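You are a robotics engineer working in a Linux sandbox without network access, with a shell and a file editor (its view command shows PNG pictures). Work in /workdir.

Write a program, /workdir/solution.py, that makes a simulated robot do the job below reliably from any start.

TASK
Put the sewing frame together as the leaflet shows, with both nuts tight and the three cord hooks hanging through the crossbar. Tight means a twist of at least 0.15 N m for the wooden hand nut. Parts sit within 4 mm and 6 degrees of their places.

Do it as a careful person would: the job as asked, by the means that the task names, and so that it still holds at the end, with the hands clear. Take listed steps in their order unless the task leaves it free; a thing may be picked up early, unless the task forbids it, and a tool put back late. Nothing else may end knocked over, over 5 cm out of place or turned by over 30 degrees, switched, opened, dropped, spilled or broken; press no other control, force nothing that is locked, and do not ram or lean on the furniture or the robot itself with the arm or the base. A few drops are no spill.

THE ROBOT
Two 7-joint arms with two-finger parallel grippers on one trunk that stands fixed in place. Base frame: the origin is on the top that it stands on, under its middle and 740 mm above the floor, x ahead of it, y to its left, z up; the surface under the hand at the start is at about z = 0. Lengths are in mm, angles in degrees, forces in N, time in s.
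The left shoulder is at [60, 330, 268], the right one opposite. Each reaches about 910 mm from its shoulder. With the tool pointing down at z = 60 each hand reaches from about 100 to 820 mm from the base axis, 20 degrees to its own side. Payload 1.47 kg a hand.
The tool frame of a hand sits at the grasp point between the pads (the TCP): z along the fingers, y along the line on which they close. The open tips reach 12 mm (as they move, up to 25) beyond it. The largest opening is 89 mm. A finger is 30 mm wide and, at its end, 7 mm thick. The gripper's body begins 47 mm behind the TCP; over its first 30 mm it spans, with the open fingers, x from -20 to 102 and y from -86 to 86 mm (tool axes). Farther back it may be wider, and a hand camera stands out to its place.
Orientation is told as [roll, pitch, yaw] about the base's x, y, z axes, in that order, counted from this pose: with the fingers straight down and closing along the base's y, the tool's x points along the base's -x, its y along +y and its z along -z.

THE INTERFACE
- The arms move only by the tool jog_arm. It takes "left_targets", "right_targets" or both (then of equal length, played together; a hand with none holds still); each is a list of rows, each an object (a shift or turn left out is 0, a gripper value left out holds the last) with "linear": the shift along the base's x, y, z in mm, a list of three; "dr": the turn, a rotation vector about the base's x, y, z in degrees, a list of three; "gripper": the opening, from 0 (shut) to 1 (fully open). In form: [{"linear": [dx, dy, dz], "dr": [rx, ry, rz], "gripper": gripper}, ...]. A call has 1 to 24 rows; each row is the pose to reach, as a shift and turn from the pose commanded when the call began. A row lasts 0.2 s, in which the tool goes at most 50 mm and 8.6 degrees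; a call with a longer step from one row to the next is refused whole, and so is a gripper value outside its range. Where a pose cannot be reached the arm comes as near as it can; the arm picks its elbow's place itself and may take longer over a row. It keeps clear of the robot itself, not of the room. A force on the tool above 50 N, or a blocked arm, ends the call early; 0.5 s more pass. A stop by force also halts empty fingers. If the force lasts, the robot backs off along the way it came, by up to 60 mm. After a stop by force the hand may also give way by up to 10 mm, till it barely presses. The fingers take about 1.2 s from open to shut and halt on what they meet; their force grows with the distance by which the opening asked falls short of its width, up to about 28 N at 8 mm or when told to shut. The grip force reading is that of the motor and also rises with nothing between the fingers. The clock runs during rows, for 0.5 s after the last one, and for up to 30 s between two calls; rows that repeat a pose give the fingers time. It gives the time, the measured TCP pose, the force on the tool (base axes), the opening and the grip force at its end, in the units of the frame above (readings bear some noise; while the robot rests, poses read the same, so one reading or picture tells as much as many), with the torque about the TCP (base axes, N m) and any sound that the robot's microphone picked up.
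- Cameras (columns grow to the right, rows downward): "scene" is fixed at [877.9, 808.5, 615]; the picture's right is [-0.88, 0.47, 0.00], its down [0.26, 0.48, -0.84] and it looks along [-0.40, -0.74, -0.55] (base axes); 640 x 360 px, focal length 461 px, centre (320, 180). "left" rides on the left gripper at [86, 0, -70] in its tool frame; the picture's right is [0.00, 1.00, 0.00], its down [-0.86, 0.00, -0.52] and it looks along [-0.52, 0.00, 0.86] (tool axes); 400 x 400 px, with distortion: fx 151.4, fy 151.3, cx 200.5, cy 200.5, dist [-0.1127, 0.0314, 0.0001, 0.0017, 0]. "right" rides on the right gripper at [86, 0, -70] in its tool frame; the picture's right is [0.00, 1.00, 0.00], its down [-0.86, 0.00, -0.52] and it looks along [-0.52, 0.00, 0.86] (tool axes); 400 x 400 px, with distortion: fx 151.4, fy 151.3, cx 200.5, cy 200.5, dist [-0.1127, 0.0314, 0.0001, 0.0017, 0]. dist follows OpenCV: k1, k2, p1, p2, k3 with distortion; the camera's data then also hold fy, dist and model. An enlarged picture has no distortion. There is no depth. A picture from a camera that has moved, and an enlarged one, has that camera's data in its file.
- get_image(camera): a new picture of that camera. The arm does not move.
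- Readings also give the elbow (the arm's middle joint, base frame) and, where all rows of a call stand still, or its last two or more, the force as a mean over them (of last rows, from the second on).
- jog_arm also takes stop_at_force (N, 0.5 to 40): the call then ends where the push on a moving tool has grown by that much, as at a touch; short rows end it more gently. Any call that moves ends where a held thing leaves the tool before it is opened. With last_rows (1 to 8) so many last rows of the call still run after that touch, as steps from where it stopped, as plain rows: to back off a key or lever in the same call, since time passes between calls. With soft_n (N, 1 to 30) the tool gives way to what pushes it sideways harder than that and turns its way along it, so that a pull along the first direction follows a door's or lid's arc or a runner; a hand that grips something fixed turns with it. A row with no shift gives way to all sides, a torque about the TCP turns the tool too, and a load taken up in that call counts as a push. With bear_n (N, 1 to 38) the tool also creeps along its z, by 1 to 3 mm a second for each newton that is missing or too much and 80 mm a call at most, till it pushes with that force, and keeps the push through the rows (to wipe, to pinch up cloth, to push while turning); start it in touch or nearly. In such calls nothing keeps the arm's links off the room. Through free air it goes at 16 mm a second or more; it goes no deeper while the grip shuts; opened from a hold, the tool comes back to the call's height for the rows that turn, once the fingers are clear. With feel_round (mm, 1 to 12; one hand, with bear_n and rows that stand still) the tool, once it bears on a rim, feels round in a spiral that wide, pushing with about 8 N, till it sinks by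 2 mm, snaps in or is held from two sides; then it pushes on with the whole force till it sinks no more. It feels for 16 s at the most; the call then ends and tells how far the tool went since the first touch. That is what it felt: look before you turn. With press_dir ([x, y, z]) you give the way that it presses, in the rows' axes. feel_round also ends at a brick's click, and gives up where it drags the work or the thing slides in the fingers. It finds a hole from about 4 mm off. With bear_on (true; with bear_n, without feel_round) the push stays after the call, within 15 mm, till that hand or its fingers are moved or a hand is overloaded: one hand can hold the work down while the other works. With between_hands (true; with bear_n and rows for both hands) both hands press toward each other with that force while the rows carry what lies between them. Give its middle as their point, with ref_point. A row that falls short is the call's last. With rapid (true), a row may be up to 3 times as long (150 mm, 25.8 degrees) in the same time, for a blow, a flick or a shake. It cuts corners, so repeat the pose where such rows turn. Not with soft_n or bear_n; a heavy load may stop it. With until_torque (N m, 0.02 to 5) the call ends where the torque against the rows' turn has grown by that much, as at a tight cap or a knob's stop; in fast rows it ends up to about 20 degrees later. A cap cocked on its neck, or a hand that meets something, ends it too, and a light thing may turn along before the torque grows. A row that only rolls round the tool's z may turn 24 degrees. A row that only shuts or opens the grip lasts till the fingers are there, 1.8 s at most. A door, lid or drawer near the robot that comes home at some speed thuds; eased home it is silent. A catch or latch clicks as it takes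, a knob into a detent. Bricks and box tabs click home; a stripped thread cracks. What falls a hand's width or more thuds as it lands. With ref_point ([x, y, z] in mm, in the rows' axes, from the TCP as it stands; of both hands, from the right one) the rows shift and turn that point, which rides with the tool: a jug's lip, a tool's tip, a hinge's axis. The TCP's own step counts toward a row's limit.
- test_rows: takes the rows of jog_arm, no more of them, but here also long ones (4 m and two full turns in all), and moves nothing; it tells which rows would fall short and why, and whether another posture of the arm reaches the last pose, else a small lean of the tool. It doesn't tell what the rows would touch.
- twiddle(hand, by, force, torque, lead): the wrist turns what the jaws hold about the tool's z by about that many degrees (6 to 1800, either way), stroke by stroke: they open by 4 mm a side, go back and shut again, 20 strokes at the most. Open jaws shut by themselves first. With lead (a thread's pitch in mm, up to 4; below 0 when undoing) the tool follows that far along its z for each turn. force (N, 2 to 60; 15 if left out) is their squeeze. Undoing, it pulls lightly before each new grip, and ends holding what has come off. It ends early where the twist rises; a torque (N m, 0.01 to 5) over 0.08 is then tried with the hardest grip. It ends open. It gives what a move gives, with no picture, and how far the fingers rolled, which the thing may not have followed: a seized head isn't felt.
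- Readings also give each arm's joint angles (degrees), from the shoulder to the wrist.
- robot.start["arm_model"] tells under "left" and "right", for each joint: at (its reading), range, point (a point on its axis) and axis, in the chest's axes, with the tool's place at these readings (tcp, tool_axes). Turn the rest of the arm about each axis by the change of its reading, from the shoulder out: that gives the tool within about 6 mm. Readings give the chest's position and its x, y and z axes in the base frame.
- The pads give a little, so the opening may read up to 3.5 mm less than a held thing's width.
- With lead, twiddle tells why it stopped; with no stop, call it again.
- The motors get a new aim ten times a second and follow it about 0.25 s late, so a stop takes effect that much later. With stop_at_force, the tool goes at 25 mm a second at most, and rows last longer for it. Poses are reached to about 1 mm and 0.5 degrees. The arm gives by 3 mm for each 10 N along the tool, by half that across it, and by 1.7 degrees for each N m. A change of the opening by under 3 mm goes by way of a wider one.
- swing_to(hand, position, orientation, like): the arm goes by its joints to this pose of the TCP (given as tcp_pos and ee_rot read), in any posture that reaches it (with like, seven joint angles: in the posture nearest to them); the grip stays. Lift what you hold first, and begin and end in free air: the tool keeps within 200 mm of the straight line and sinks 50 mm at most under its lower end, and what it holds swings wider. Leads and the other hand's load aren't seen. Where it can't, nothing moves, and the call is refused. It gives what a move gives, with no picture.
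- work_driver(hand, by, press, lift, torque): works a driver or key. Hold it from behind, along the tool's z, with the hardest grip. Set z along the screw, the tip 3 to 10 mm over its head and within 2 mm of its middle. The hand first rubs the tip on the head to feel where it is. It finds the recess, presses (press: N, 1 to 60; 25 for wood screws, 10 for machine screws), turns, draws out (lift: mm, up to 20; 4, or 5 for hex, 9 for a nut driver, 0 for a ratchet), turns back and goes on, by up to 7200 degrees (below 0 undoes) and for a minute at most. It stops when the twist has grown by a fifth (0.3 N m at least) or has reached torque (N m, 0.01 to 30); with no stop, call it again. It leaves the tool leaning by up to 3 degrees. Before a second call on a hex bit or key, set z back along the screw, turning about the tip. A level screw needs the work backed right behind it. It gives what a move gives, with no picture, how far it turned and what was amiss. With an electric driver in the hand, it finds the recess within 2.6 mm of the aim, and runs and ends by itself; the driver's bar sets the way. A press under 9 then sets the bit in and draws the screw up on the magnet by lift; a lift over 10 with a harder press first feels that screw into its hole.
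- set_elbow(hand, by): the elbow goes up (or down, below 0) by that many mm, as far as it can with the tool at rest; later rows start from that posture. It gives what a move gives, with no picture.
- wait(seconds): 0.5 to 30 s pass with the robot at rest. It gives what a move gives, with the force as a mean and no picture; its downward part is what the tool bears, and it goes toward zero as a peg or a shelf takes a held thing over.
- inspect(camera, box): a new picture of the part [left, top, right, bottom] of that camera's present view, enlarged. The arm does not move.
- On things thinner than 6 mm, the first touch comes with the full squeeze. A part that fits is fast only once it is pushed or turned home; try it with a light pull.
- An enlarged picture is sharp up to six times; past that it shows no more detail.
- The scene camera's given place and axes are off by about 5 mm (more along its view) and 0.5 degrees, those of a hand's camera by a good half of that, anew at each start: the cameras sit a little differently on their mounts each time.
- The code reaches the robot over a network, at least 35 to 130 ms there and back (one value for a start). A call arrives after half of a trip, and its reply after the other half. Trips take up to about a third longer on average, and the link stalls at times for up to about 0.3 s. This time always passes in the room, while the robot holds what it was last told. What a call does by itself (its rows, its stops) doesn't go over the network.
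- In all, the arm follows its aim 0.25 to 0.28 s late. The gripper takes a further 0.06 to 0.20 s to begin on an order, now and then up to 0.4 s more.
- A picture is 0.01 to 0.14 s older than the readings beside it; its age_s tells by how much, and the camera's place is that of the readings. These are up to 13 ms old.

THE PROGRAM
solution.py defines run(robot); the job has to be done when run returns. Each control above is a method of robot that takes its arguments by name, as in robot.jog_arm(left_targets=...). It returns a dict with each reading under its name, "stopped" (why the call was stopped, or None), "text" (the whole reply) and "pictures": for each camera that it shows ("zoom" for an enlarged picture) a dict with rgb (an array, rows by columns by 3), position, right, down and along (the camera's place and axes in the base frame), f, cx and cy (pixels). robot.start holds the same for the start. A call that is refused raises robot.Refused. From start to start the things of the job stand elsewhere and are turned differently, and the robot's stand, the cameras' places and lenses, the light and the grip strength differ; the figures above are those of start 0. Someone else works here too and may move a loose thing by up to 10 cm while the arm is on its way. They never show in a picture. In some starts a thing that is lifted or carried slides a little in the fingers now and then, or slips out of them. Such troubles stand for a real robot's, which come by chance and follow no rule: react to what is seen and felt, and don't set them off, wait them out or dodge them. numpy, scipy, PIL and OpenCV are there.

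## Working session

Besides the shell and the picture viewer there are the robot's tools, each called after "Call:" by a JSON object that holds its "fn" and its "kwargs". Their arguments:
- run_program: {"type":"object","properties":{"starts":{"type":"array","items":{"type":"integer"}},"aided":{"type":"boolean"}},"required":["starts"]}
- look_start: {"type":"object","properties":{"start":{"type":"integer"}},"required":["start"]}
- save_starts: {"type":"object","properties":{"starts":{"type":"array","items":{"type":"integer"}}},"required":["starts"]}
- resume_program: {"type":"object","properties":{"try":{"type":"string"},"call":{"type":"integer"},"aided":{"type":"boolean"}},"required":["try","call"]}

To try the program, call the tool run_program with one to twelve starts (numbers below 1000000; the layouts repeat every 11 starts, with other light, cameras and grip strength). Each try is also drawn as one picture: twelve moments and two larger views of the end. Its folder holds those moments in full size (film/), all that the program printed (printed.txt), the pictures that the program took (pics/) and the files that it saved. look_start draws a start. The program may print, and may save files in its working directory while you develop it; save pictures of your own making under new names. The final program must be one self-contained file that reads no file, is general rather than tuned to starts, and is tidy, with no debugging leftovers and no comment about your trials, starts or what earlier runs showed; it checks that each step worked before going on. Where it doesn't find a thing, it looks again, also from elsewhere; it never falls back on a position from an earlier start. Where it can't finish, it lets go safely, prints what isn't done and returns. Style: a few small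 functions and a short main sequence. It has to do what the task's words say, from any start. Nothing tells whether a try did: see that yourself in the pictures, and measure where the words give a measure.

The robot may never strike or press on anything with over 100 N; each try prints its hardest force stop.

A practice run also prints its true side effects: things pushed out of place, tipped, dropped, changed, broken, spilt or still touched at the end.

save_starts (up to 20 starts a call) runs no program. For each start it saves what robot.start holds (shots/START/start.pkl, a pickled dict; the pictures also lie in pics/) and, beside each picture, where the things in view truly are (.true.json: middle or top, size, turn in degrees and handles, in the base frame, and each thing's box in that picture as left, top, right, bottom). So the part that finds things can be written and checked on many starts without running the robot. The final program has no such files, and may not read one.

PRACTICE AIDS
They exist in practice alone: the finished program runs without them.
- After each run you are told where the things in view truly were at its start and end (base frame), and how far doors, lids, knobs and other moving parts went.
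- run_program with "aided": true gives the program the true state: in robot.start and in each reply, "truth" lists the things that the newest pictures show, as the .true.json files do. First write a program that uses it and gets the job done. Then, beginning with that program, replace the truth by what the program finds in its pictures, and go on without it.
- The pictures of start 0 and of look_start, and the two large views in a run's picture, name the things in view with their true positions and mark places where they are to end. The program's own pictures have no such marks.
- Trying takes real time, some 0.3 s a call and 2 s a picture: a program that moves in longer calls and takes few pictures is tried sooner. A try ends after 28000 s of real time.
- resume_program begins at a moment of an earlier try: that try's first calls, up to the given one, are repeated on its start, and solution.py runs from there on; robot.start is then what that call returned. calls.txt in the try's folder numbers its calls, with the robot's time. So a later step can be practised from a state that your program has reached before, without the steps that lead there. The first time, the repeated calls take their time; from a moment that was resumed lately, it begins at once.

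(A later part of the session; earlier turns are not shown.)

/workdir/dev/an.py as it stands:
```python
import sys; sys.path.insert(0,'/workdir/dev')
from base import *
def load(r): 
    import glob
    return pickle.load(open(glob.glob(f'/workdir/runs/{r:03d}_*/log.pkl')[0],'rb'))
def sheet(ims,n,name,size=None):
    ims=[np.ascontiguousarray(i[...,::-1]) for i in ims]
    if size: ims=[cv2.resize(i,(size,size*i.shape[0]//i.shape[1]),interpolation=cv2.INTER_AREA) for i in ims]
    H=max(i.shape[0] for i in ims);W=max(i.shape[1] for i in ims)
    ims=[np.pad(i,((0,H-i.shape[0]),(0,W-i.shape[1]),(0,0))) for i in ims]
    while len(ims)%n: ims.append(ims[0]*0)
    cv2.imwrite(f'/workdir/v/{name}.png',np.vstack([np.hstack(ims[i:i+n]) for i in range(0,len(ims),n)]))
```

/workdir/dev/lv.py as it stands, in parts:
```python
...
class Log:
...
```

View /workdir/v/a.png

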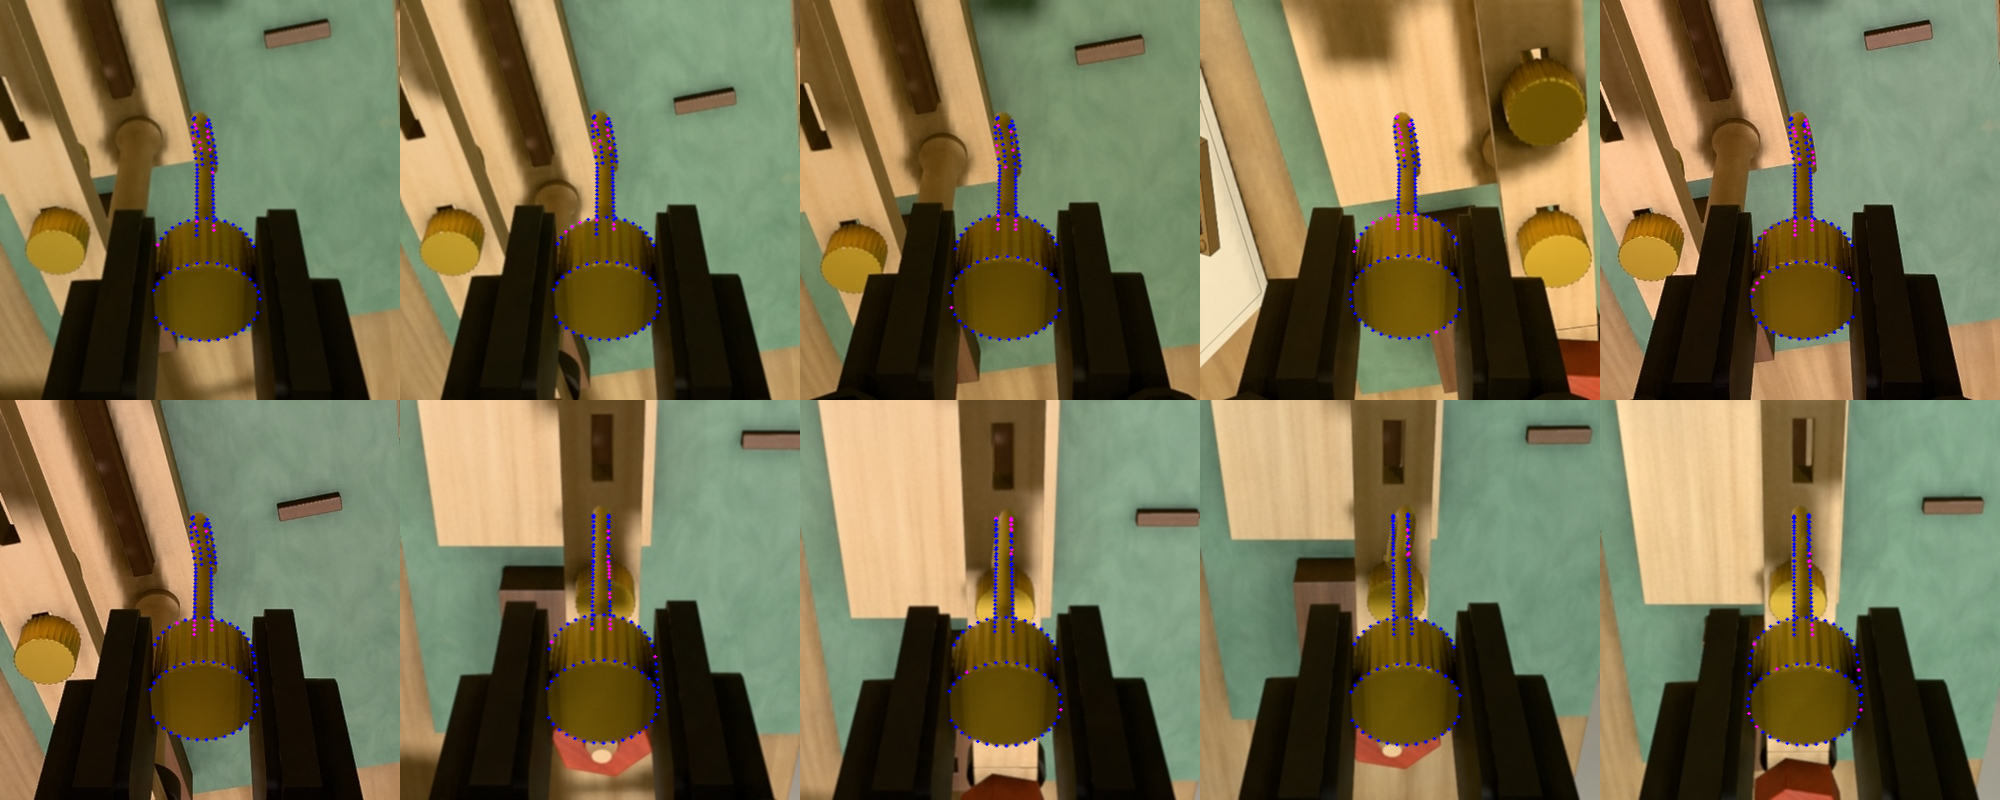

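```bash
cd /workdir/dev && python - <<'E'
from lv import *
for run,s in [(14,7),(14,9)]:
    L=Log(run,s); last={}
    for i,e in enumerate(L.L['views']):
        hs=sorted([(round(t['centre'][1]),round(t['centre'][0]),round(t['centre'][2]),t['yaw']) for t in e.get('truth') or [] if 'hook' in t['name'] and 'rack' not in t['name']])
        if i>108 and hs!=last: print(run,s,i,round(e['t']),e['side'],hs)
        last=hs
    t0=L.L['views'][104 if s==9 else 118]['t']
    for n,k,r in L.calls:
        if t0-1<r['time']<t0+22: h='left'; print('   ',round(r['time'],1),r[h+'_tcp_pos'],r[h+'_ee_rot'],r[h+'_contact_force'],r[h+'_width'],k.get('stop_at_force'),bool(r['stopped']))
E
```

```text
14 7 112 789 left [(-123, 434, 189, 91.0), (-73, 433, 284, 90.0), (217, 353, 57, 90.0)]
14 7 115 803 left [(-123, 434, 189, 91.0), (-73, 433, 189, 89.0), (217, 353, 57, 90.0)]
14 7 119 823 left [(-123, 434, 189, 91.0), (-73, 433, 189, 89.0), (-21, 433, 283, 81.0)]
14 7 122 835 left [(-123, 434, 189, 91.0), (-73, 433, 189, 89.0), (-25, 433, 189, 94.0)]
    811.7 [352.1, 218.0, 117.3] [-0.1, 0.1, -89.8] [0.8, -0.3, -0.5] 38.4 None False
    813.5 [353.2, 216.8, 102.9] [-0.1, 0.1, -89.8] [1.4, 0.0, -0.8] 38.4 6 False
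    814.9 [353.2, 216.8, 102.9] [-0.1, 0.1, -89.8] [0.7, 0.6, 0.1] 19.5 None False
    819.4 [353.3, 216.1, 157.9] [0.0, 0.1, -89.8] [0.8, -0.7, 0.1] 19.3 8 False
    823.0 [432.5, -22.2, 329.0] [0.0, 0.1, -89.8] [-0.4, 0.4, 0.6] 19.3 None False
    826.9 [432.9, -23.3, 299.7] [0.0, 0.1, -76.9] [-0.6, -0.7, 0.7] 19.3 None False
    827.8 [432.5, -24.4, 300.4] [0.0, 0.1, -77.0] [0.0, 0.1, 0.2] 19.3 None False
    833.2 [432.4, -24.6, 242.8] [0.0, 0.1, -77.0] [0.3, -0.2, -0.8] 19.3 5 False
14 9 109 797 left [(-23, 433, 189, 91.0), (26, 431, 189, 77.0), (317, 353, 57, 90.0)]
14 9 112 815 left [(-23, 433, 189, 91.0), (26, 431, 189, 77.0), (79, 431, 284, 90.0)]
14 9 115 831 left [(-23, 433, 189, 91.0), (26, 432, 189, 77.0), (78, 433, 189, 93.0)]
14 9 116 834 left [(-23, 433, 189, 91.0), (26, 431, 189, 77.0), (78, 433, 189, 93.0)]
    765.7 [352.7, 271.8, 116.1] [-0.1, 0.0, -89.4] [0.4, -0.2, 0.8] 38.4 None False
    767.5 [354.4, 271.2, 103.2] [0.0, 0.0, -89.4] [-0.4, 0.0, -0.4] 38.4 6 False
    768.5 [352.8, 270.6, 103.3] [0.0, 0.0, -89.4] [-0.5, 0.2, -0.5] 38.4 None False
    769.6 [352.1, 271.9, 103.2] [0.0, 0.0, -89.4] [-0.6, 0.3, 1.1] 38.4 None False
    770.6 [353.4, 271.5, 102.3] [0.0, 0.0, -89.4] [0.7, -0.4, 0.3] 38.4 None False
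    772.0 [352.3, 272.0, 102.0] [0.0, 0.0, -89.4] [-1.0, -0.6, 0.6] 19.5 None False
    776.6 [354.0, 271.6, 156.5] [0.0, 0.0, -89.4] [1.6, 0.2, -1.2] 19.0 8 False
    780.4 [433.5, 29.6, 328.1] [0.3, -0.1, -89.9] [0.0, -0.1, -0.1] 19.0 None False
    784.4 [434.6, 27.7, 300.2] [0.1, 0.5, -91.6] [-0.4, 0.4, 0.1] 19.0 None False
    785.4 [431.9, 26.5, 299.0] [0.1, 0.5, -91.6] [0.7, 0.4, -1.5] 19.0 None False
```

```bash
cd /workdir/dev; wc -l p1_vision.py p2_hand.py p3_job.py p9_log.py; cat p1_vision.py
```

```text
  411 p1_vision.py
  170 p2_hand.py
  584 p3_job.py
   82 p9_log.py
 1247 total
"""Assemble the sewing frame in the leaflet's order, guided by the hand cameras and by touch.

Lengths are in mm and angles in degrees. A pose is a 4 x 4 matrix. A part's own frame has its
origin in the middle of its underside, z up and y along its length.
"""
from dataclasses import dataclass, field
from itertools import product

import cv2
import numpy as np
from numpy.linalg import inv, norm
from scipy import ndimage, optimize
from scipy.spatial.transform import Rotation

UP = np.array([0.0, 0.0, 1.0])


# ---------------------------------------------------------------- poses

def pose(xyz=(0, 0, 0), yaw=0.0, pitch=0.0, roll=0.0):
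    T = np.eye(4)
    T[:3, :3] = Rotation.from_euler("xyz", [roll, pitch, yaw], degrees=True).as_matrix()
    T[:3, 3] = xyz
    return T


def tool_pose(xyz, yaw, pitch=0.0, roll=0.0):
    """A hand's pose from its readings; the fingers point down when pitch and roll are 0."""
    return pose(xyz, yaw, pitch, roll) @ np.diag([-1.0, 1.0, -1.0, 1.0])


def nudged(T, step):
    """T shifted by step[:3] and turned about its origin by step[3:], both in the outer axes."""
    out = T.copy()
    out[:3, :3] = Rotation.from_rotvec(step[3:], degrees=True).as_matrix() @ T[:3, :3]
    out[:3, 3] += step[:3]
    return out


def step_to(A, B):
    """The step that nudges pose A onto pose B."""
    turn = Rotation.from_matrix(B[:3, :3] @ A[:3, :3].T).as_rotvec(degrees=True)
    return np.r_[B[:3, 3] - A[:3, 3], turn]


def raised(T, height):
    return pose(UP * height) @ T


def placed(T, points):
    return np.asarray(points, float) @ T[:3, :3].T + T[:3, 3]


def yaw_of(T):
    return np.degrees(np.arctan2(-T[0, 1], T[1, 1]))


def wrapped(angle, period=360.0):
    return (angle + period / 2) % period - period / 2


def unit(v):
    return v / np.maximum(norm(v, axis=-1, keepdims=True), 1e-9)


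# ---------------------------------------------------------------- edge models of the parts
# A model has one row for each sample of an edge: point, tangent, the normals of the two faces
# that meet there, and a flag for smooth surfaces, which show an edge only as an outline.

def edge(a, b, face, other, smooth=0, gap=3.0):
    a, b = np.array(a, float), np.array(b, float)
    count = max(1, round(norm(b - a) / gap))
    share = (np.arange(count) + 0.5) / count
    rest = np.r_[unit(b - a), face, other, smooth]
    return np.c_[a + np.outer(share, b - a), np.tile(rest, (count, 1))]


def rectangle(dx, dy, x=0.0, y=0.0):
    return np.array([(1, 1), (-1, 1), (-1, -1), (1, -1)]) * [dx / 2, dy / 2] + [x, y]


def polygon(radius, sides, y=0.0):
    angle = np.arange(sides) * 2 * np.pi / sides
    return radius * np.c_[np.cos(angle), np.sin(angle)] + [0, y]


def circle(radius, y=0.0):
    sides = int(16 + 2 * radius)
    return polygon(radius / np.cos(np.pi / sides), sides, y)


def rim(corners, z, face=UP, gap=3.0):
    """A level outline, between a level face and the walls round it."""
    return np.vstack([edge([*a, z], [*b, z], face, unit(np.r_[b[1] - a[1], a[0] - b[0], 0]), gap=gap)
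                      for a, b in zip(corners, np.roll(corners, -1, axis=0))])


def slab(width, length, z, face=UP):
    """The outline of a long block, with its short ends sampled closely."""
    a, b, c, d = np.c_[rectangle(width, length), np.full(4, z)]
    return np.vstack([edge(p, q, face, unit(np.cross(q - p, UP)), gap=norm(q - p) / count)
                      for p, q, count in [(a, b, 10), (b, c, 30), (c, d, 10), (d, a, 30)]])


def hole(corners, z, gap=2.0):
    rows = rim(corners, z, gap=gap)
    rows[:, 9:12] = UP
    return rows


def ridges(corners, low, high):
    """The upright edges of a prism."""
    walls = rim(corners, 0, gap=np.inf)[:, 9:12]
    return np.vstack([edge([*c, low], [*c, high], walls[i - 1], walls[i]) for i, c in enumerate(corners)])


def flanks(corners, height):
    """The lower and upright edges of a prism."""
    return [rim(corners, 0, -UP, gap=5), ridges(corners, 0, height)]


def tube(a, b, radius, gap=3.0):
    """A round rod whose axis is square to x."""
    side = np.cross(unit(np.subtract(b, a, dtype=float)), [1, 0, 0])
    ring = [c * np.array([1, 0, 0]) + s * side for c, s in polygon(1, 72)]
    return np.vstack([edge(a + radius * ring[i - 1], b + radius * ring[i - 1], ring[i - 2] + ring[i - 1],
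                           ring[i - 1] + ring[i], 1, gap) for i in range(len(ring))])


def carried(T, rows):
    """A model moved to pose T."""
    return np.c_[placed(T, rows[:, :3]), (rows[:, 3:12].reshape(-1, 3) @ T[:3, :3].T).reshape(-1, 9), rows[:, 12]]


def box(size):
    return np.array(list(product((-0.5, 0.5), (-0.5, 0.5), (0, 1)))) * size


# Colours, as ranges of hue (degrees) and of chroma.
WOOD, BROWN, RED = ((24, 58), (15, 255)), ((5, 62), (8, 110)), ((-10, 23), (25, 255))
BLACK, BRASS = ((-180, 80), (0, 48)), ((34, 66), (25, 255))


@dataclass(eq=False)
class Kind:
    name: str
    size: tuple             # the box round it
    rest: float             # height of its underside where it is laid out
    period: float           # turn after which it looks the same from above, 0 if round
    top: np.ndarray         # level edges that are seen from above
    tint: tuple             # its colour ...
    probes: list            # ... at these points
    sides: list = field(default_factory=list)       # further edges
    hidden: list = field(default_factory=list)      # edges that show once it is out of its holder
    details: list = field(default_factory=list)     # groups of points that deserve a close look
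    least: float = 0.5      # the lowest score in a search that is worth a closer fit
    solid: list = None      # boxes inside it, which hide what lies behind
    holds: "Kind" = None    # what stands or hangs in it ...
    holes: tuple = ()       # ... at these places along its length

    def __post_init__(self):
        self.solid = self.solid or [box(np.subtract(self.size, 3)) + 1.5 * UP]
        for y in self.holes:
            self.top = np.vstack([self.top, carried(pose((0, y, self.holds.rest - self.rest)), self.holds.top)])
        self.edges = np.vstack([self.top, *self.sides])


BOARD_TOP, BED_TOP = 12.0, 36.0
ROW_X, POST_Y, SLOT_Y = 35.0, 112.0, 50.0       # the bed's row of holes, the crossbar's slots
GROOVE_DEPTH, TENON, SHOULDER, POST_LENGTH, PITCH = 9.0, 28.0, 163.5, 210.0, 1.75
COLLAR_HEIGHT, BAR_HEIGHT, NUT_HEIGHT, HOOK_DROP, HOOK_LENGTH = 11.0, 14.0, 16.0, 49.0, 61.0
HEXAGON = polygon(33.9 / np.sqrt(3), 6)
TENON_CORNERS = np.array([placed(pose(yaw=turn), (8, y, 0))[:2] for turn in range(0, 360, 90) for y in (-6.8, 6.8)])
HOOK_WIRE = np.array([(0, y, z) for y, z in [(0, 49), (0, 18), (4.6, 13.4), (6.5, 8.6), (4.6, 3.8), (0, 1.8),
                                             (-4.6, 3.8), (-6.5, 8.6)]])
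POST_TIP = np.vstack([rim(circle(3.5), POST_LENGTH, gap=1.5), tube((0, 0, 190), (0, 0, 204), 5.7, 1.5)])

BED = Kind("frame bed", (130, 274, BED_TOP), BOARD_TOP, 360,
           np.vstack([rim(rectangle(130, 274), BED_TOP, gap=6),
                      hole(rectangle(12.9, 159.2, ROW_X), BED_TOP, gap=5),
                      *[hole(rectangle(16.4, 16.4, ROW_X, y), BED_TOP) for y in (-POST_Y, POST_Y)]]),
           WOOD, [(x, y, BED_TOP) for x in (-40, 0) for y in (-100, 0, 100)],
           [rim(rectangle(130, 274), 0, -UP, gap=12)], least=0.35)
STRIP = Kind("fence strip", (12, 158, 22), BOARD_TOP, 180, slab(11.7, 157.4, 22),
             BROWN, [(0, y, 22) for y in (-70, -35, 0, 35, 70)],
             [slab(11.7, 157.4, 0, -UP), ridges(rectangle(11.7, 157.4), 0, 22)])
POST = Kind("upright", (28, 28, POST_LENGTH), 16.0, 0,
            np.vstack([rim(circle(3.5), POST_LENGTH), rim(circle(12), SHOULDER), rim(circle(14), TENON + 6)]),
            WOOD, [(0, 0, z) for z in (50, 80, 110, 140, 170, 200)],
            [tube((0, 0, 45), (0, 0, 145), 9.5, 5), tube((0, 0, 168), (0, 0, 203), 5.7),
             rim(circle(14), TENON, -UP), rim(circle(12), SHOULDER - 4, -UP), rim(circle(6), POST_LENGTH - 6)],
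            hidden=[rim(TENON_CORNERS, 1.1, -UP, gap=0.8), ridges(TENON_CORNERS, 2, 14)],
            details=[box((28, 28, 35)), box((24, 24, 20)) + UP * 155], least=0.25,
            solid=[box((13.4, 13.4, 130)) + UP * 33, box((19.5, 19.5, 4)) + UP * TENON])
COLLAR = Kind("collar", (36, 36, COLLAR_HEIGHT), BOARD_TOP, 0,
              np.vstack([rim(circle(18), COLLAR_HEIGHT), hole(circle(6.5), COLLAR_HEIGHT)]),
              BLACK, [(*p, COLLAR_HEIGHT) for p in polygon(12, 6)], [rim(circle(18), 0, -UP)], least=0.4,
              solid=[box((25, 25, 9)) + UP])
BAR = Kind("crossbar", (26, 262, BAR_HEIGHT), 20.0, 180,
           np.vstack([rim(rectangle(26, 262), BAR_HEIGHT, gap=5),
                      *[hole(circle(6.65, y), BAR_HEIGHT) for y in (-POST_Y, POST_Y)],
                      *[hole(rectangle(6.6, 22.4, 0, y), BAR_HEIGHT, 2.5) for y in (-SLOT_Y, 0, SLOT_Y)]]),
           WOOD, [(0, y, BAR_HEIGHT) for y in (-125, -80, -25, 25, 80, 125)],
           flanks(rectangle(26, 262), BAR_HEIGHT), least=0.35)
NUT = Kind("hand nut", (39, 34, NUT_HEIGHT), BOARD_TOP, 60,
           np.vstack([rim(HEXAGON, NUT_HEIGHT, gap=2.5), hole(circle(6.3), NUT_HEIGHT)]),
           RED, [(*p, NUT_HEIGHT) for p in polygon(12, 6)],
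           flanks(HEXAGON, NUT_HEIGHT), least=0.35, solid=[box((24, 24, 14)) + UP])
HOOK = Kind("cord hook", (20, 20, HOOK_LENGTH), 27.0, 0, rim(circle(9.8), HOOK_LENGTH),
            BRASS, [(*p, HOOK_LENGTH) for p in polygon(6, 6)],
            [rim(circle(9.8), HOOK_DROP, -UP), tube((0, 0, HOOK_DROP), (0, 0, HOOK_LENGTH), 10, 2)],
            hidden=[tube(a, b, 1.8, 1.5) for a, b in zip(HOOK_WIRE, HOOK_WIRE[1:])], least=0.4,
            solid=[box((13, 13, 10)) + UP * 50])
RACK = Kind("hook rack", (30, 150, 64), BOARD_TOP, 180, slab(30, 150, 64),
            BROWN, [(0, y, 64) for y in (-68, -22, 22, 68)], least=0.35, holds=HOOK, holes=(-45, 0, 45))
STAND = Kind("stand", (44, 140, 32), BOARD_TOP, 180, slab(44, 140, 32),
             BROWN, [(x, y, 32) for x in (-15, 15) for y in (-62, 0, 62)], least=0.25, holds=POST, holes=(-40, 40))


# ---------------------------------------------------------------- seeing

class View:
    """A picture. `mount` is the camera's error: a step in its own axes."""

    def __init__(self, picture, mount):
        self.picture, self.mount, self.told = picture, mount, camera_pose(picture)
        self.rgb = picture["rgb"].astype(np.float32)
        self.solids = []    # poses and boxes of what is in the way
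        self.own = []       # boxes inside the part that is looked at

    def camera(self):
        return self.told @ nudged(np.eye(4), self.mount)

    def project(self, points):
        p, local = self.picture, placed(inv(self.camera()), points)
        xy = local[..., :2] / np.maximum(local[..., 2:], 1.0)
        return lens(p, xy) - 0.5

    def scale(self, point):
        """Pixels for each mm at this point."""
        return self.picture["f"] / max(placed(inv(self.camera()), point)[2], 20.0)

    def shows(self, points, solids=()):
        """Which points lie in the picture with nothing known in front of them."""
        uv, eye = self.project(points), self.camera()[:3, 3]
        inside = np.all((uv > 3) & (uv < np.array(self.rgb.shape[1::-1]) - 4), axis=-1)
        for T, corners in [*self.solids, *solids]:
            start = placed(inv(T), eye)
            ray = placed(inv(T), np.asarray(points)[inside]) - start + 1e-6
            a, b = (corners[0] - start) / ray, (corners[-1] - start) / ray
            enter, leave = np.minimum(a, b).max(axis=-1), np.maximum(a, b).min(axis=-1)
            inside[inside] = ~((enter < leave) & (enter < 1) & (leave > 0))
        return inside

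    def visible(self, edges, T):
        """The rows of a model that can be seen with the part at pose T."""
        ray = placed(inv(T), self.camera()[:3, 3]) - edges[:, :3]
        one, two = (ray * edges[:, 6:9]).sum(axis=1) > 0, (ray * edges[:, 9:12]).sum(axis=1) > 0
        edges = edges[np.where(edges[:, 12] > 0, one != two, one | two)]
        return edges[self.shows(placed(T, edges[:, :3]), [(T, corners) for corners in self.own])]

    def sample(self, uv, image=None):
        """Values of the picture, or of a map of it, at these pixels."""
        image = self.rgb if image is None else image
        flat = uv.reshape(-1, 2).astype(np.float32)
        grid = np.pad(flat, ((0, -len(flat) % 512 or 512), (0, 0))).reshape(-1, 512, 2)
        values = cv2.remap(image, grid, None, cv2.INTER_LINEAR, borderMode=cv2.BORDER_REPLICATE)
        return values.reshape(-1, image.shape[2])[:len(flat)].reshape(*uv.shape[:-1], -1)


def camera_pose(picture):
    T = pose(picture["position"])
    T[:3, :3] = Rotation.from_matrix(np.c_[picture["right"], picture["down"], picture["along"]]).as_matrix()
    return T


def lens(picture, xy):
    """Pixels for directions x / z, y / z in a camera's axes."""
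    if picture.get("dist") is not None:
        k1, k2, p1, p2, k3 = picture["dist"]
        x, y = xy[..., :1], xy[..., 1:]
        r2 = x * x + y * y
        skew = np.concatenate([2 * p1 * x * y + p2 * (r2 + 2 * x * x), p1 * (r2 + 2 * y * y) + 2 * p2 * x * y], -1)
        xy = xy * (1 + r2 * (k1 + r2 * (k2 + r2 * k3))) + skew
    return xy * picture["f"] + [picture["cx"], picture["cy"]]


def edge_field(rgb, blur):
    """Each pixel's edge direction as a doubled angle, of length near 1 on any clear edge."""
    image = cv2.GaussianBlur(np.log(rgb + 15), (0, 0), blur)
    gx, gy = [cv2.Sobel(image, cv2.CV_32F, dx, 1 - dx) * (blur / 8) for dx in (1, 0)]
    xx, yy, xy = (gx * gx).sum(axis=2), (gy * gy).sum(axis=2), (gx * gy).sum(axis=2)
    return np.dstack([yy - xx, -2 * xy]) / (xx + yy + 0.05 ** 2)[..., None]


def doubled(direction):
    x, y = np.moveaxis(unit(direction), -1, 0)
    return np.stack([x * x - y * y, 2 * x * y], axis=-1)


def trace(view, edges, T, reach):
    """Follow a model's visible edges in the picture, up to `reach` mm from where they are expected.

    Gives the model's points, the pixels found, the normals there and which points showed an edge.
    """
    edges = view.visible(edges, T)
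    points = edges[:, :3]
    if not len(points):
        return points, np.zeros((0, 2)), np.zeros((0, 2)), np.zeros(0, bool)
    uv = view.project(placed(T, points))
    along = unit(view.project(placed(T, points + 0.1 * edges[:, 3:6])) - uv)
    across = along[:, ::-1] * [-1, 1]
    band = max(reach * view.scale(placed(T, points.mean(axis=0))), 1.5)
    offsets = np.arange(-band - 3, band + 3.01, 0.25)
    line = uv[:, None] + offsets[:, None] * across[:, None]
    profile = np.mean([view.sample(line + k * along[:, None]) for k in (-1.5, 0, 1.5)], axis=0)
    slope = norm(ndimage.gaussian_filter1d(profile, 3.5, axis=1, order=1), axis=2) * 4
    strength = slope / (2.0 + 0.015 * profile.mean(axis=2))
    peak = (slope == ndimage.maximum_filter1d(slope, 7, axis=1)) & (abs(offsets) <= band) & (strength > 0.8)
    merit = peak * strength / (strength + 3) * np.exp(-(offsets / band) ** 2)
    return points, uv + offsets[merit.argmax(axis=1), None] * across, across, merit.max(axis=1) > 0


def misses(view, T, traced):
    points, found, across, seen = traced
    return ((view.project(placed(T, points[seen])) - found[seen]) * across[seen]).sum(axis=1)


def agreement(views, edges, T):
    """The share of a model's visible edges that the pictures bear out."""
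    seen = np.concatenate([trace(view, edges, T, 0.4)[3] for view in views])
    return seen.sum() / max(len(seen), 15)


def refine(views, edges, T, spread, reaches=(2.5, 1.2, 0.6, 0.4), axes=np.eye(4)):
    """Fit a model's pose to the pictures; `spread` is how far each step in `axes` may plausibly go."""
    spread, start = np.array(spread, float), inv(axes) @ T
    free, step = spread > 0, np.zeros(6)

    def moved(values):
        step[free] = values
        return axes @ nudged(start, step)

    def errors(values):
        at = moved(values)
        return np.concatenate([misses(view, at, t) for view, t in zip(views, traces)] + [3 * values / spread[free]])

    for reach in reaches:
        traces = [trace(view, edges, T, reach) for view in views]
        T = moved(optimize.least_squares(errors, step[free], loss="soft_l1", f_scale=0.5, max_nfev=12).x)
    return T


def match(views, edges, poses, blur):
    """How well a model's edges, blurred by so many mm, lie along the pictures' at each of some nearby poses."""
    poses, total, count = np.array(poses), np.zeros(len(poses)), 0
    middle = poses[len(poses) // 2]
    for view in views:
        rows = view.visible(edges, middle)
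        if not len(rows):
            continue
        rows = rows[::len(rows) // 150 + 1]
        strokes = edge_field(view.rgb, max(1.0, blur * view.scale(placed(middle, rows[:, :3].mean(axis=0)))))
        uv, ahead = [view.project(np.einsum("nij,kj->nki", poses[:, :3, :3], p) + poses[:, None, :3, 3])
                     for p in (rows[:, :3], rows[:, :3] + 0.1 * rows[:, 3:6])]
        total += (view.sample(uv, strokes) * doubled(ahead - uv)).sum(axis=(1, 2))
        count += len(rows)
    return total / max(count, 15)


def best_of(views, edges, poses, blur=1.0):
    scores = match(views, edges, poses, blur)
    return poses[np.argmax(scores) if scores.any() else len(poses) // 2]


def has_tint(view, kind, T):
    points = placed(T, kind.probes)
    rgb = view.sample(view.project(points))[view.shows(points)]
    (low, high), (pale, vivid) = kind.tint
    chroma = np.ptp(rgb, axis=1)
    hue = np.degrees(np.arctan2(np.sqrt(3) * (rgb[:, 1] - rgb[:, 2]), rgb @ (2, -1, -1))) * (chroma > 7)
    return len(rgb) > 1 and np.mean((low <= hue) & (hue <= high) & (pale <= chroma) & (chroma <= vivid)) >= 0.5


def sweep(view, kind, z, centre, half, cell=1.5):
    """Likely poses of a kind of part, standing level at height z within a square, the best first."""
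    ticks = np.arange(-half, half + cell, cell)
    xs, ys = np.meshgrid(centre[0] + ticks, centre[1] + ticks)
    fields = {}
    for level in np.unique(kind.top[:, 2]):
        points = np.dstack([xs, ys, np.full_like(xs, z + level)])
        smooth = cv2.GaussianBlur(view.rgb, (0, 0), max(0.3, 0.4 * cell * view.scale([*centre[:2], z + level])))
        fields[level] = edge_field(view.sample(view.project(points), smooth), 0.9) * view.shows(points)[..., None]
    radius = int(norm(kind.top[:, :2], axis=1).max() / cell) + 2
    turns = np.arange(0, kind.period, 120 / radius) if kind.period else [0.0]
    best, best_turn = np.full(xs.shape, -1.0), np.zeros(xs.shape)
    for turn in turns:
        score = 0.0
        for level, strokes in fields.items():
            rows, spin = kind.top[kind.top[:, 2] == level], pose(yaw=turn)
            column, row = np.round(placed(spin, rows[:, :3])[:, :2] / cell + radius).astype(int).T
            stamp = np.zeros((2 * radius + 1, 2 * radius + 1, 2), np.float32)
            np.add.at(stamp, (row, column), doubled(placed(spin, rows[:, 3:6])[:, :2]) / len(kind.top))
            for c in (0, 1):
                score = score + cv2.filter2D(strokes[..., c].copy(), -1, stamp[..., c].copy(),
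                                             borderType=cv2.BORDER_CONSTANT)
        best_turn[score > best] = turn
        best = np.maximum(best, score)
    peaks = np.argwhere((best == ndimage.maximum_filter(best, 9)) & (best > 0.25))
    peaks = sorted(map(tuple, peaks), key=lambda at: -best[at])
    return [(best[at], pose([xs[at], ys[at], z], best_turn[at])) for at in peaks[:25]]
```

```bash
cd /workdir/dev; cat p2_hand.py; cat p9_log.py; cat mk.sh
```

```text
# ---------------------------------------------------------------- the hands

FULL_OPENING, TIP = 89.0, 25.0      # the fingertips reach up to TIP beyond the tool's origin
ARM_SPAN = 640.0                    # from the shoulder to the wrist, with the elbow a little bent


class Trouble(Exception):
    """A step went wrong; it may be tried again."""


class Hand:
    """One arm with its camera. Its pose is taken from the camera's, which reads more truly."""

    def __init__(self, robot, side):
        self.robot, self.side, self.sign = robot, side, 1 if side == "left" else -1
        self.reply, self.mount, self.bias = robot.start, np.zeros(6), np.zeros(6)
        self.optics = robot.start["pictures"][side]
        self.carriers = [inv(self.reading()) @ camera_pose(self.optics)]
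        self.aim = self.reading()
        self.part = self.grasp = None       # what it holds, and that part's pose in the tool's frame
        self.hold_width = 0.0

    def __getitem__(self, name):
        return self.reply[f"{self.side}_{name}"]

    def call(self, control, **arguments):
        try:
            self.reply = getattr(self.robot, control)(**arguments)
        except self.robot.Refused as refusal:
            raise Trouble(f"the robot refused: {refusal}") from refusal
        return self.reply["stopped"]

    def reading(self):
        return tool_pose(self["tcp_pos"], *self["ee_rot"][::-1])

    def pose(self):
        return nudged(self.reading(), self.bias)

    def yaw(self):
        """The hand's yaw, counted on from 180 the way its wrist has turned."""
        joints = self["joint angles"]
        rough = 180 + self.sign * (joints[6] - joints[0] - joints[2])
        return rough + wrapped(yaw_of(self.pose()) - rough)

    def carrier(self):
        """The camera's told pose in the tool's frame."""
        return nudged(self.carriers[0], np.mean([step_to(self.carriers[0], c) for c in self.carriers], axis=0))

    def solids(self):
        """Boxes that stand for the fingers, their links and the gripper's body."""
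        half = self["width"] / 2
        boxes = [box((30, 14, 50)) + (0, s * (half + 7), -25) for s in (-1, 1)]
        boxes += [box((40, 41, 35)) + (0, s * (half + 24.5), -47) for s in (-1, 1)]
        return [(self.pose(), corners) for corners in [*boxes, box((70, 130, 250)) - UP * 304]]

    def look(self, points, margin=10.0):
        """An enlarged picture of these points and a margin round them."""
        wide = View(self.optics, self.mount)
        wide.told = self.pose() @ self.carrier()
        uv, size = wide.project(np.array(points)), len(wide.rgb)
        half = np.ptp(uv, axis=0).max() / 2 + margin * wide.scale(np.mean(points, axis=0))
        half = np.clip(half, 0.06 * size, size / 2)
        middle = np.clip((uv.min(axis=0) + uv.max(axis=0)) / 2, half, size - half)
        frame = [int(v) for v in (*(middle - half), *(middle + half))]
        view = View(self.robot.inspect(camera=self.side, box=frame)["pictures"]["zoom"], self.mount)
        self.bias = step_to(self.reading(), view.told @ inv(self.carrier()))
        view.solids = self.solids()
        return view

    def reach(self, xyz):
        """How far the wrist is from the shoulder with the fingers pointing down at xyz."""
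        return np.hypot(np.hypot(xyz[0] - 60, xyz[1] - 330 * self.sign) - 76, xyz[2] - 21)

    def within_reach(self, xyz):
        """The point, drawn toward the hand's own side of the bench as far as the arm needs."""
        home = np.array([420, 330 * self.sign, xyz[2]])
        points = np.linspace((max(xyz[0], 350), *xyz[1:]), home, 30)
        return next((point for point in points if self.reach(point) < ARM_SPAN - 20), home)

    def swing(self, xyz):
        """Go by the joints to the elbow-up posture, camera on the far side, shoulder turned from the leaflet."""
        bearing = np.degrees(np.arctan2(330 - xyz[1] * self.sign, xyz[0] - 60))
        self.call("swing_to", hand=self.side, position=[float(v) for v in xyz], orientation=[0, 0, 180],
                  like=[bearing + 30, -25, -25, 120, -10, 85, bearing])
        self.aim = self.pose()

    def follow(self, poses, pace=30.0, opening=None, **options):
        """Move through poses at so many mm a row; tells why it stopped early, if it did."""
        rows, last = [], self.aim
        for T in poses:
            step = step_to(last, T)
            spins = norm(step[:5]) + norm(T[:2, 2]) < 1e-6 and not self.part
            count = int(max(norm(step[:3]) / pace, norm(step[3:]) / (21 if spins else 7.5))) + 1
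            rows += [nudged(last, step * (i + 1) / count) for i in range(count)]
            last = T
        rows.append(last)
        grip = {} if opening is None else {"gripper": min(opening / FULL_OPENING, 1.0)}
        for first in range(0, len(rows), 24):
            steps = [step_to(self.aim, T).round(3) for T in rows[first:first + 24]]
            targets = [{"linear": s[:3].tolist(), "dr": s[3:].tolist(), **grip} for s in steps]
            stopped = self.call("jog_arm", **{f"{self.side}_targets": targets}, **options)
            if stopped:
                way = unit(steps[-1][:3])
                gone = step_to(self.aim, self.pose())
                self.aim = nudged(self.aim, np.r_[way * (way @ gone[:3]), 0, 0, 0] if "stop_at_force" in options else gone)
                return stopped
            self.aim = rows[first:first + 24][-1]
        return None

    def go(self, *poses, **options):
        """Move through free air."""
        stopped = self.follow(poses, **options)
        self.check_hold()
        off = step_to(self.aim, self.pose())
        if stopped or norm(off[:3]) > 8:
            self.aim = self.pose()
            raise Trouble(f"the {self.side} hand did not get there: {stopped}")
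        self.aim = nudged(self.aim, off * [0.3, 0.3, 0.3, 0, 0, 0])

    def shift(self, by, **options):
        self.go(pose(by) @ self.aim, **options)

    def rise(self, height):
        """Go straight up to this height from wherever the hand has stopped."""
        for _ in range(3):
            self.aim = self.pose()
            if not self.follow([raised(self.aim, max(height - self.aim[2, 3], 0))]):
                return

    def press(self, by, force, pace=2.0):
        """Move gently until the push has grown by `force`; tells whether it met something."""
        stopped = self.follow([pose(by) @ self.aim], pace, stop_at_force=force)
        self.check_hold()
        return stopped is not None

    def steer(self, point, goal, within):
        """Bring a point of the tool's frame over a goal as closely as the arm's small steps allow."""
        for gain in (1.0, 0.7, 0.6, 0.6, 0.6):
            miss = goal - placed(self.pose(), point)
            if norm(miss[:2]) < within and abs(miss[2]) < 1.5:
                return
            self.follow([pose(gain * miss) @ self.aim])
            self.check_hold()

    def set_fingers(self, opening):
        self.call("jog_arm", **{f"{self.side}_targets": [{"gripper": min(opening / FULL_OPENING, 1.0)}]})

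    def check_hold(self):
        if self.part and self["width"] < self.hold_width - 4:
            part, self.part = self.part, None
            part.pose, part.lost = self.pose() @ self.grasp, True
            self.set_fingers(50)
            raise Trouble(f"the {part.kind.name} slipped out of the fingers")

    def let_go(self):
        self.part = None
        self.set_fingers(self["width"] + 16)

    def outline(self, opening=None):
        """Points on the underside of the hand and of what it holds, in the tool's frame."""
        half = (self["width"] if opening is None else opening) / 2
        points = [(x, s * y, z) for s in (-1, 1) for xs, y, z in
                  [((-15, 0, 15), half, TIP), ((-15, 0, 15), half + 9, TIP), ((-15, 15), half + 18, 5),
                   ((-18, 18), half + 42, -22), ((-35, 0, 35), 20, -47), ((-35, 0, 35), 50, -47),
                   ((55, 80, 102), 20, -50), ((-60, -85), 22, -70)] for x in xs]
        if self.part:
            points += list(placed(self.grasp, self.part.filling()))
        return np.array(points, float)


# ======== development logging
import pickle, traceback, time as _time
_L = dict(views=[], fits=[], calls=[], notes=[])
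_S = dict(t=0.0, n=0)
np.set_printoptions(precision=1, suppress=True, linewidth=220)
_out = open("trace.txt", "w")
def _p(*a):
    print(f"{_S['t']:6.1f} c{_S['n']} v{len(_L['views'])}", *a, file=_out, flush=True)
def _d(T):
    e = Rotation.from_matrix(T[:3, :3]).as_euler("xyz", degrees=True)
    return f"{T[:3, 3]} rpy{e}"
class _Robot:
    def __init__(s, r): s._r = r; s.start = r.start; s.Refused = r.Refused
    def __getattr__(s, name):
        def f(**k):
            try: r = getattr(s._r, name)(**k)
            except Exception as e:
                _p("REFUSED", name, str(e)[:300]); raise
            _S['n'] += 1; _S['t'] = r.get('time', _S['t']); _S['truth'] = r.get('truth')
            if name not in ('inspect', 'get_image'):
                h = k.get('hand') or ('left' if 'left_targets' in k else 'right')
                _L['calls'].append((name, k, {a: b for a, b in r.items() if a != 'pictures'}))
                extra = {a: b for a, b in r.items() if not a.startswith(('left', 'right', 'chest', 'stopped in')) and a not in ('text', 'time', 'pictures', 'stopped', 'truth')}
                if r.get('stopped') or set(extra) - {'fingers rolled', 'strokes'} or name not in ('jog_arm', 'swing_to', 'twiddle'):
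                    _p('   .', name[:3], h[0], [b for a, b in k.items() if 'targets' not in a and a not in ('hand', 'like', 'orientation')], r[h + '_tcp_pos'], 'F', r[h + '_contact_force'], *(('T', r[h + '_torque'], 'w', r[h + '_width']) if name != 'jog_arm' else ()), '' if 'as much as was asked' in str(r.get('stopped')) else str(r.get('stopped'))[:200], extra or '')
            return r
        return f
def _wrap(owner, name, after=None, before=None):
    get = (lambda: globals()[name]) if owner is None else (lambda: getattr(owner, name))
    f = get()
    def g(*a, **k):
        if before: before(*a, **k)
        r = f(*a, **k)
        if after: after(r, *a, **k)
        return r
    if owner is None: globals()[name] = g
    else: setattr(owner, name, g)
_V = []
def _view(v, robot, side, *a, **k):
    _V.append(v)
    hand = next((h for h in _S['bench'].hands if h.side == side), None)
    _L['views'].append(dict(meta={a: b for a, b in v.picture.items() if a != 'rgb'}, jpg=cv2.imencode('.jpg', v.picture['rgb'][..., ::-1], [1, 97])[1], tool=hand and v.told @ inv(hand.carrier()), truth=_S.get('truth'),
        held=(hand.part.kind.name, hand.grasp.copy()) if hand and hand.part else None, side=side, mount=v.mount.copy(), t=_S['t']))
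_wrap(None, 'enlarge', _view)
_wrap(Bench, '__init__', None, lambda b, r: _S.update(bench=b))
def _solids(v, *a): _L['views'][-1].update(solids=v.solids, own=v.own); _V[:] = []
_wrap(Bench, 'look', _solids)
def _mark(*a, **k): _S['v0'] = len(_L['views'])
def _fit(tag, kind, T):
    _L['fits'].append((tag, kind, T.copy(), list(range(_S['v0'], len(_L['views'])))))
def _truth(part, T):
    c = placed(T, UP * part.kind.size[2] / 2)
    t = [x for x in _S.get('truth') or [] if x['name'].endswith(part.kind.name)]
    if not t: return ''
    t = min(t, key=lambda x: norm(np.array(x['centre']) - c))
    return f"TRUE-est {np.array(t['centre']) - c} yaw {t['yaw'] - 90} tilt {t.get('tilt')}"
def _sight(r, b, hand, part, within, *a):
    _p('sight' if r else 'MISS', hand.side[0], part.kind.name, within, part.pose[:3, 3], round(yaw_of(part.pose), 1)); _fit('sight' if r else 'MISS', part.kind.name, part.pose)
_wrap(Bench, 'sight', _sight, _mark)
_wrap(Bench, 'calibrate', lambda r, b, h: _p('mount', h.side, h.mount.round(2).tolist(), _d(b.bed.pose)))
_wrap(Bench, 'calibrate_scene', lambda r, b: (_p('mount scene', r, b.scene.wide.mount.round(2).tolist()), _fit('cal', 'frame bed', b.bed.pose)), _mark)
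def _mg(r, b, h, *a, **k):
    d = step_to(_S['g0'], h.grasp)
    _p('grasp' if not k else 'inplace', h.part.kind.name, round(r, 2), 'moved', d, 'w', h['width'], 'yaw', round(yaw_of(h.part.pose), 1), _truth(h.part, h.part.pose)); _fit('grasp', h.part.kind.name, h.part.pose)
_wrap(None, 'measure_grasp', _mg, lambda b, h, *a, **k: (_mark(), _S.update(g0=h.grasp.copy())))
_wrap(None, 'lower', lambda r, b, h, g, *a: _p('lowered', r, round(height_over(h, g), 1)))
_wrap(None, 'post_tip', lambda r, b, h, y: (_p('tip', y, 'lean', r - placed(b.bed.pose, (ROW_X, y, POST_TOP))), _fit('tip', 'tip', pose(r - UP * POST_LENGTH))), _mark)
_wrap(None, 'seat_error', lambda r, b, h, pl, p, g: (_p('seat', p.kind.name, r and round(r, 1), step_to(g, p.pose), _truth(p, p.pose)), _fit('seat', p.kind.name, p.pose)), _mark)
_wrap(None, 'assemble', None, lambda b, p, o: _p('====', p.kind.name, p.y, o))
_wrap(Bench, 'search', None, lambda b, h, p: _p('SEARCH', p.kind.name, _d(p.pose)))
_wrap(Bench, 'pin_down', lambda r, b, h, p, T: (_p('PIN', r, p.kind.name, _d(T), '->', _d(p.pose), _truth(p, p.pose)), _fit('pin', p.kind.name, p.pose if r else T)), _mark)
_wrap(None, 'put_back', None, lambda b, h: _p('PUTBACK'))
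_wrap(Trouble, '__init__', None, lambda s, *a: _p('TROUBLE', *a))
_run = run
def run(robot):
    t0 = _time.process_time()
    try: _run(_Robot(robot))
    except Exception: _p(traceback.format_exc()); print(traceback.format_exc()[-100:])
    _p('end cpu', _time.process_time() - t0); print('end', _S['t'])
    pickle.dump(_L, open('log.pkl', 'wb'))
cd /workdir/dev; cat p1_vision.py p2_hand.py p3_job.py > sol.py; cat sol.py p9_log.py > ../solution.py; python -m pyflakes sol.py 2>/dev/null || python -m py_compile ../solution.py
```

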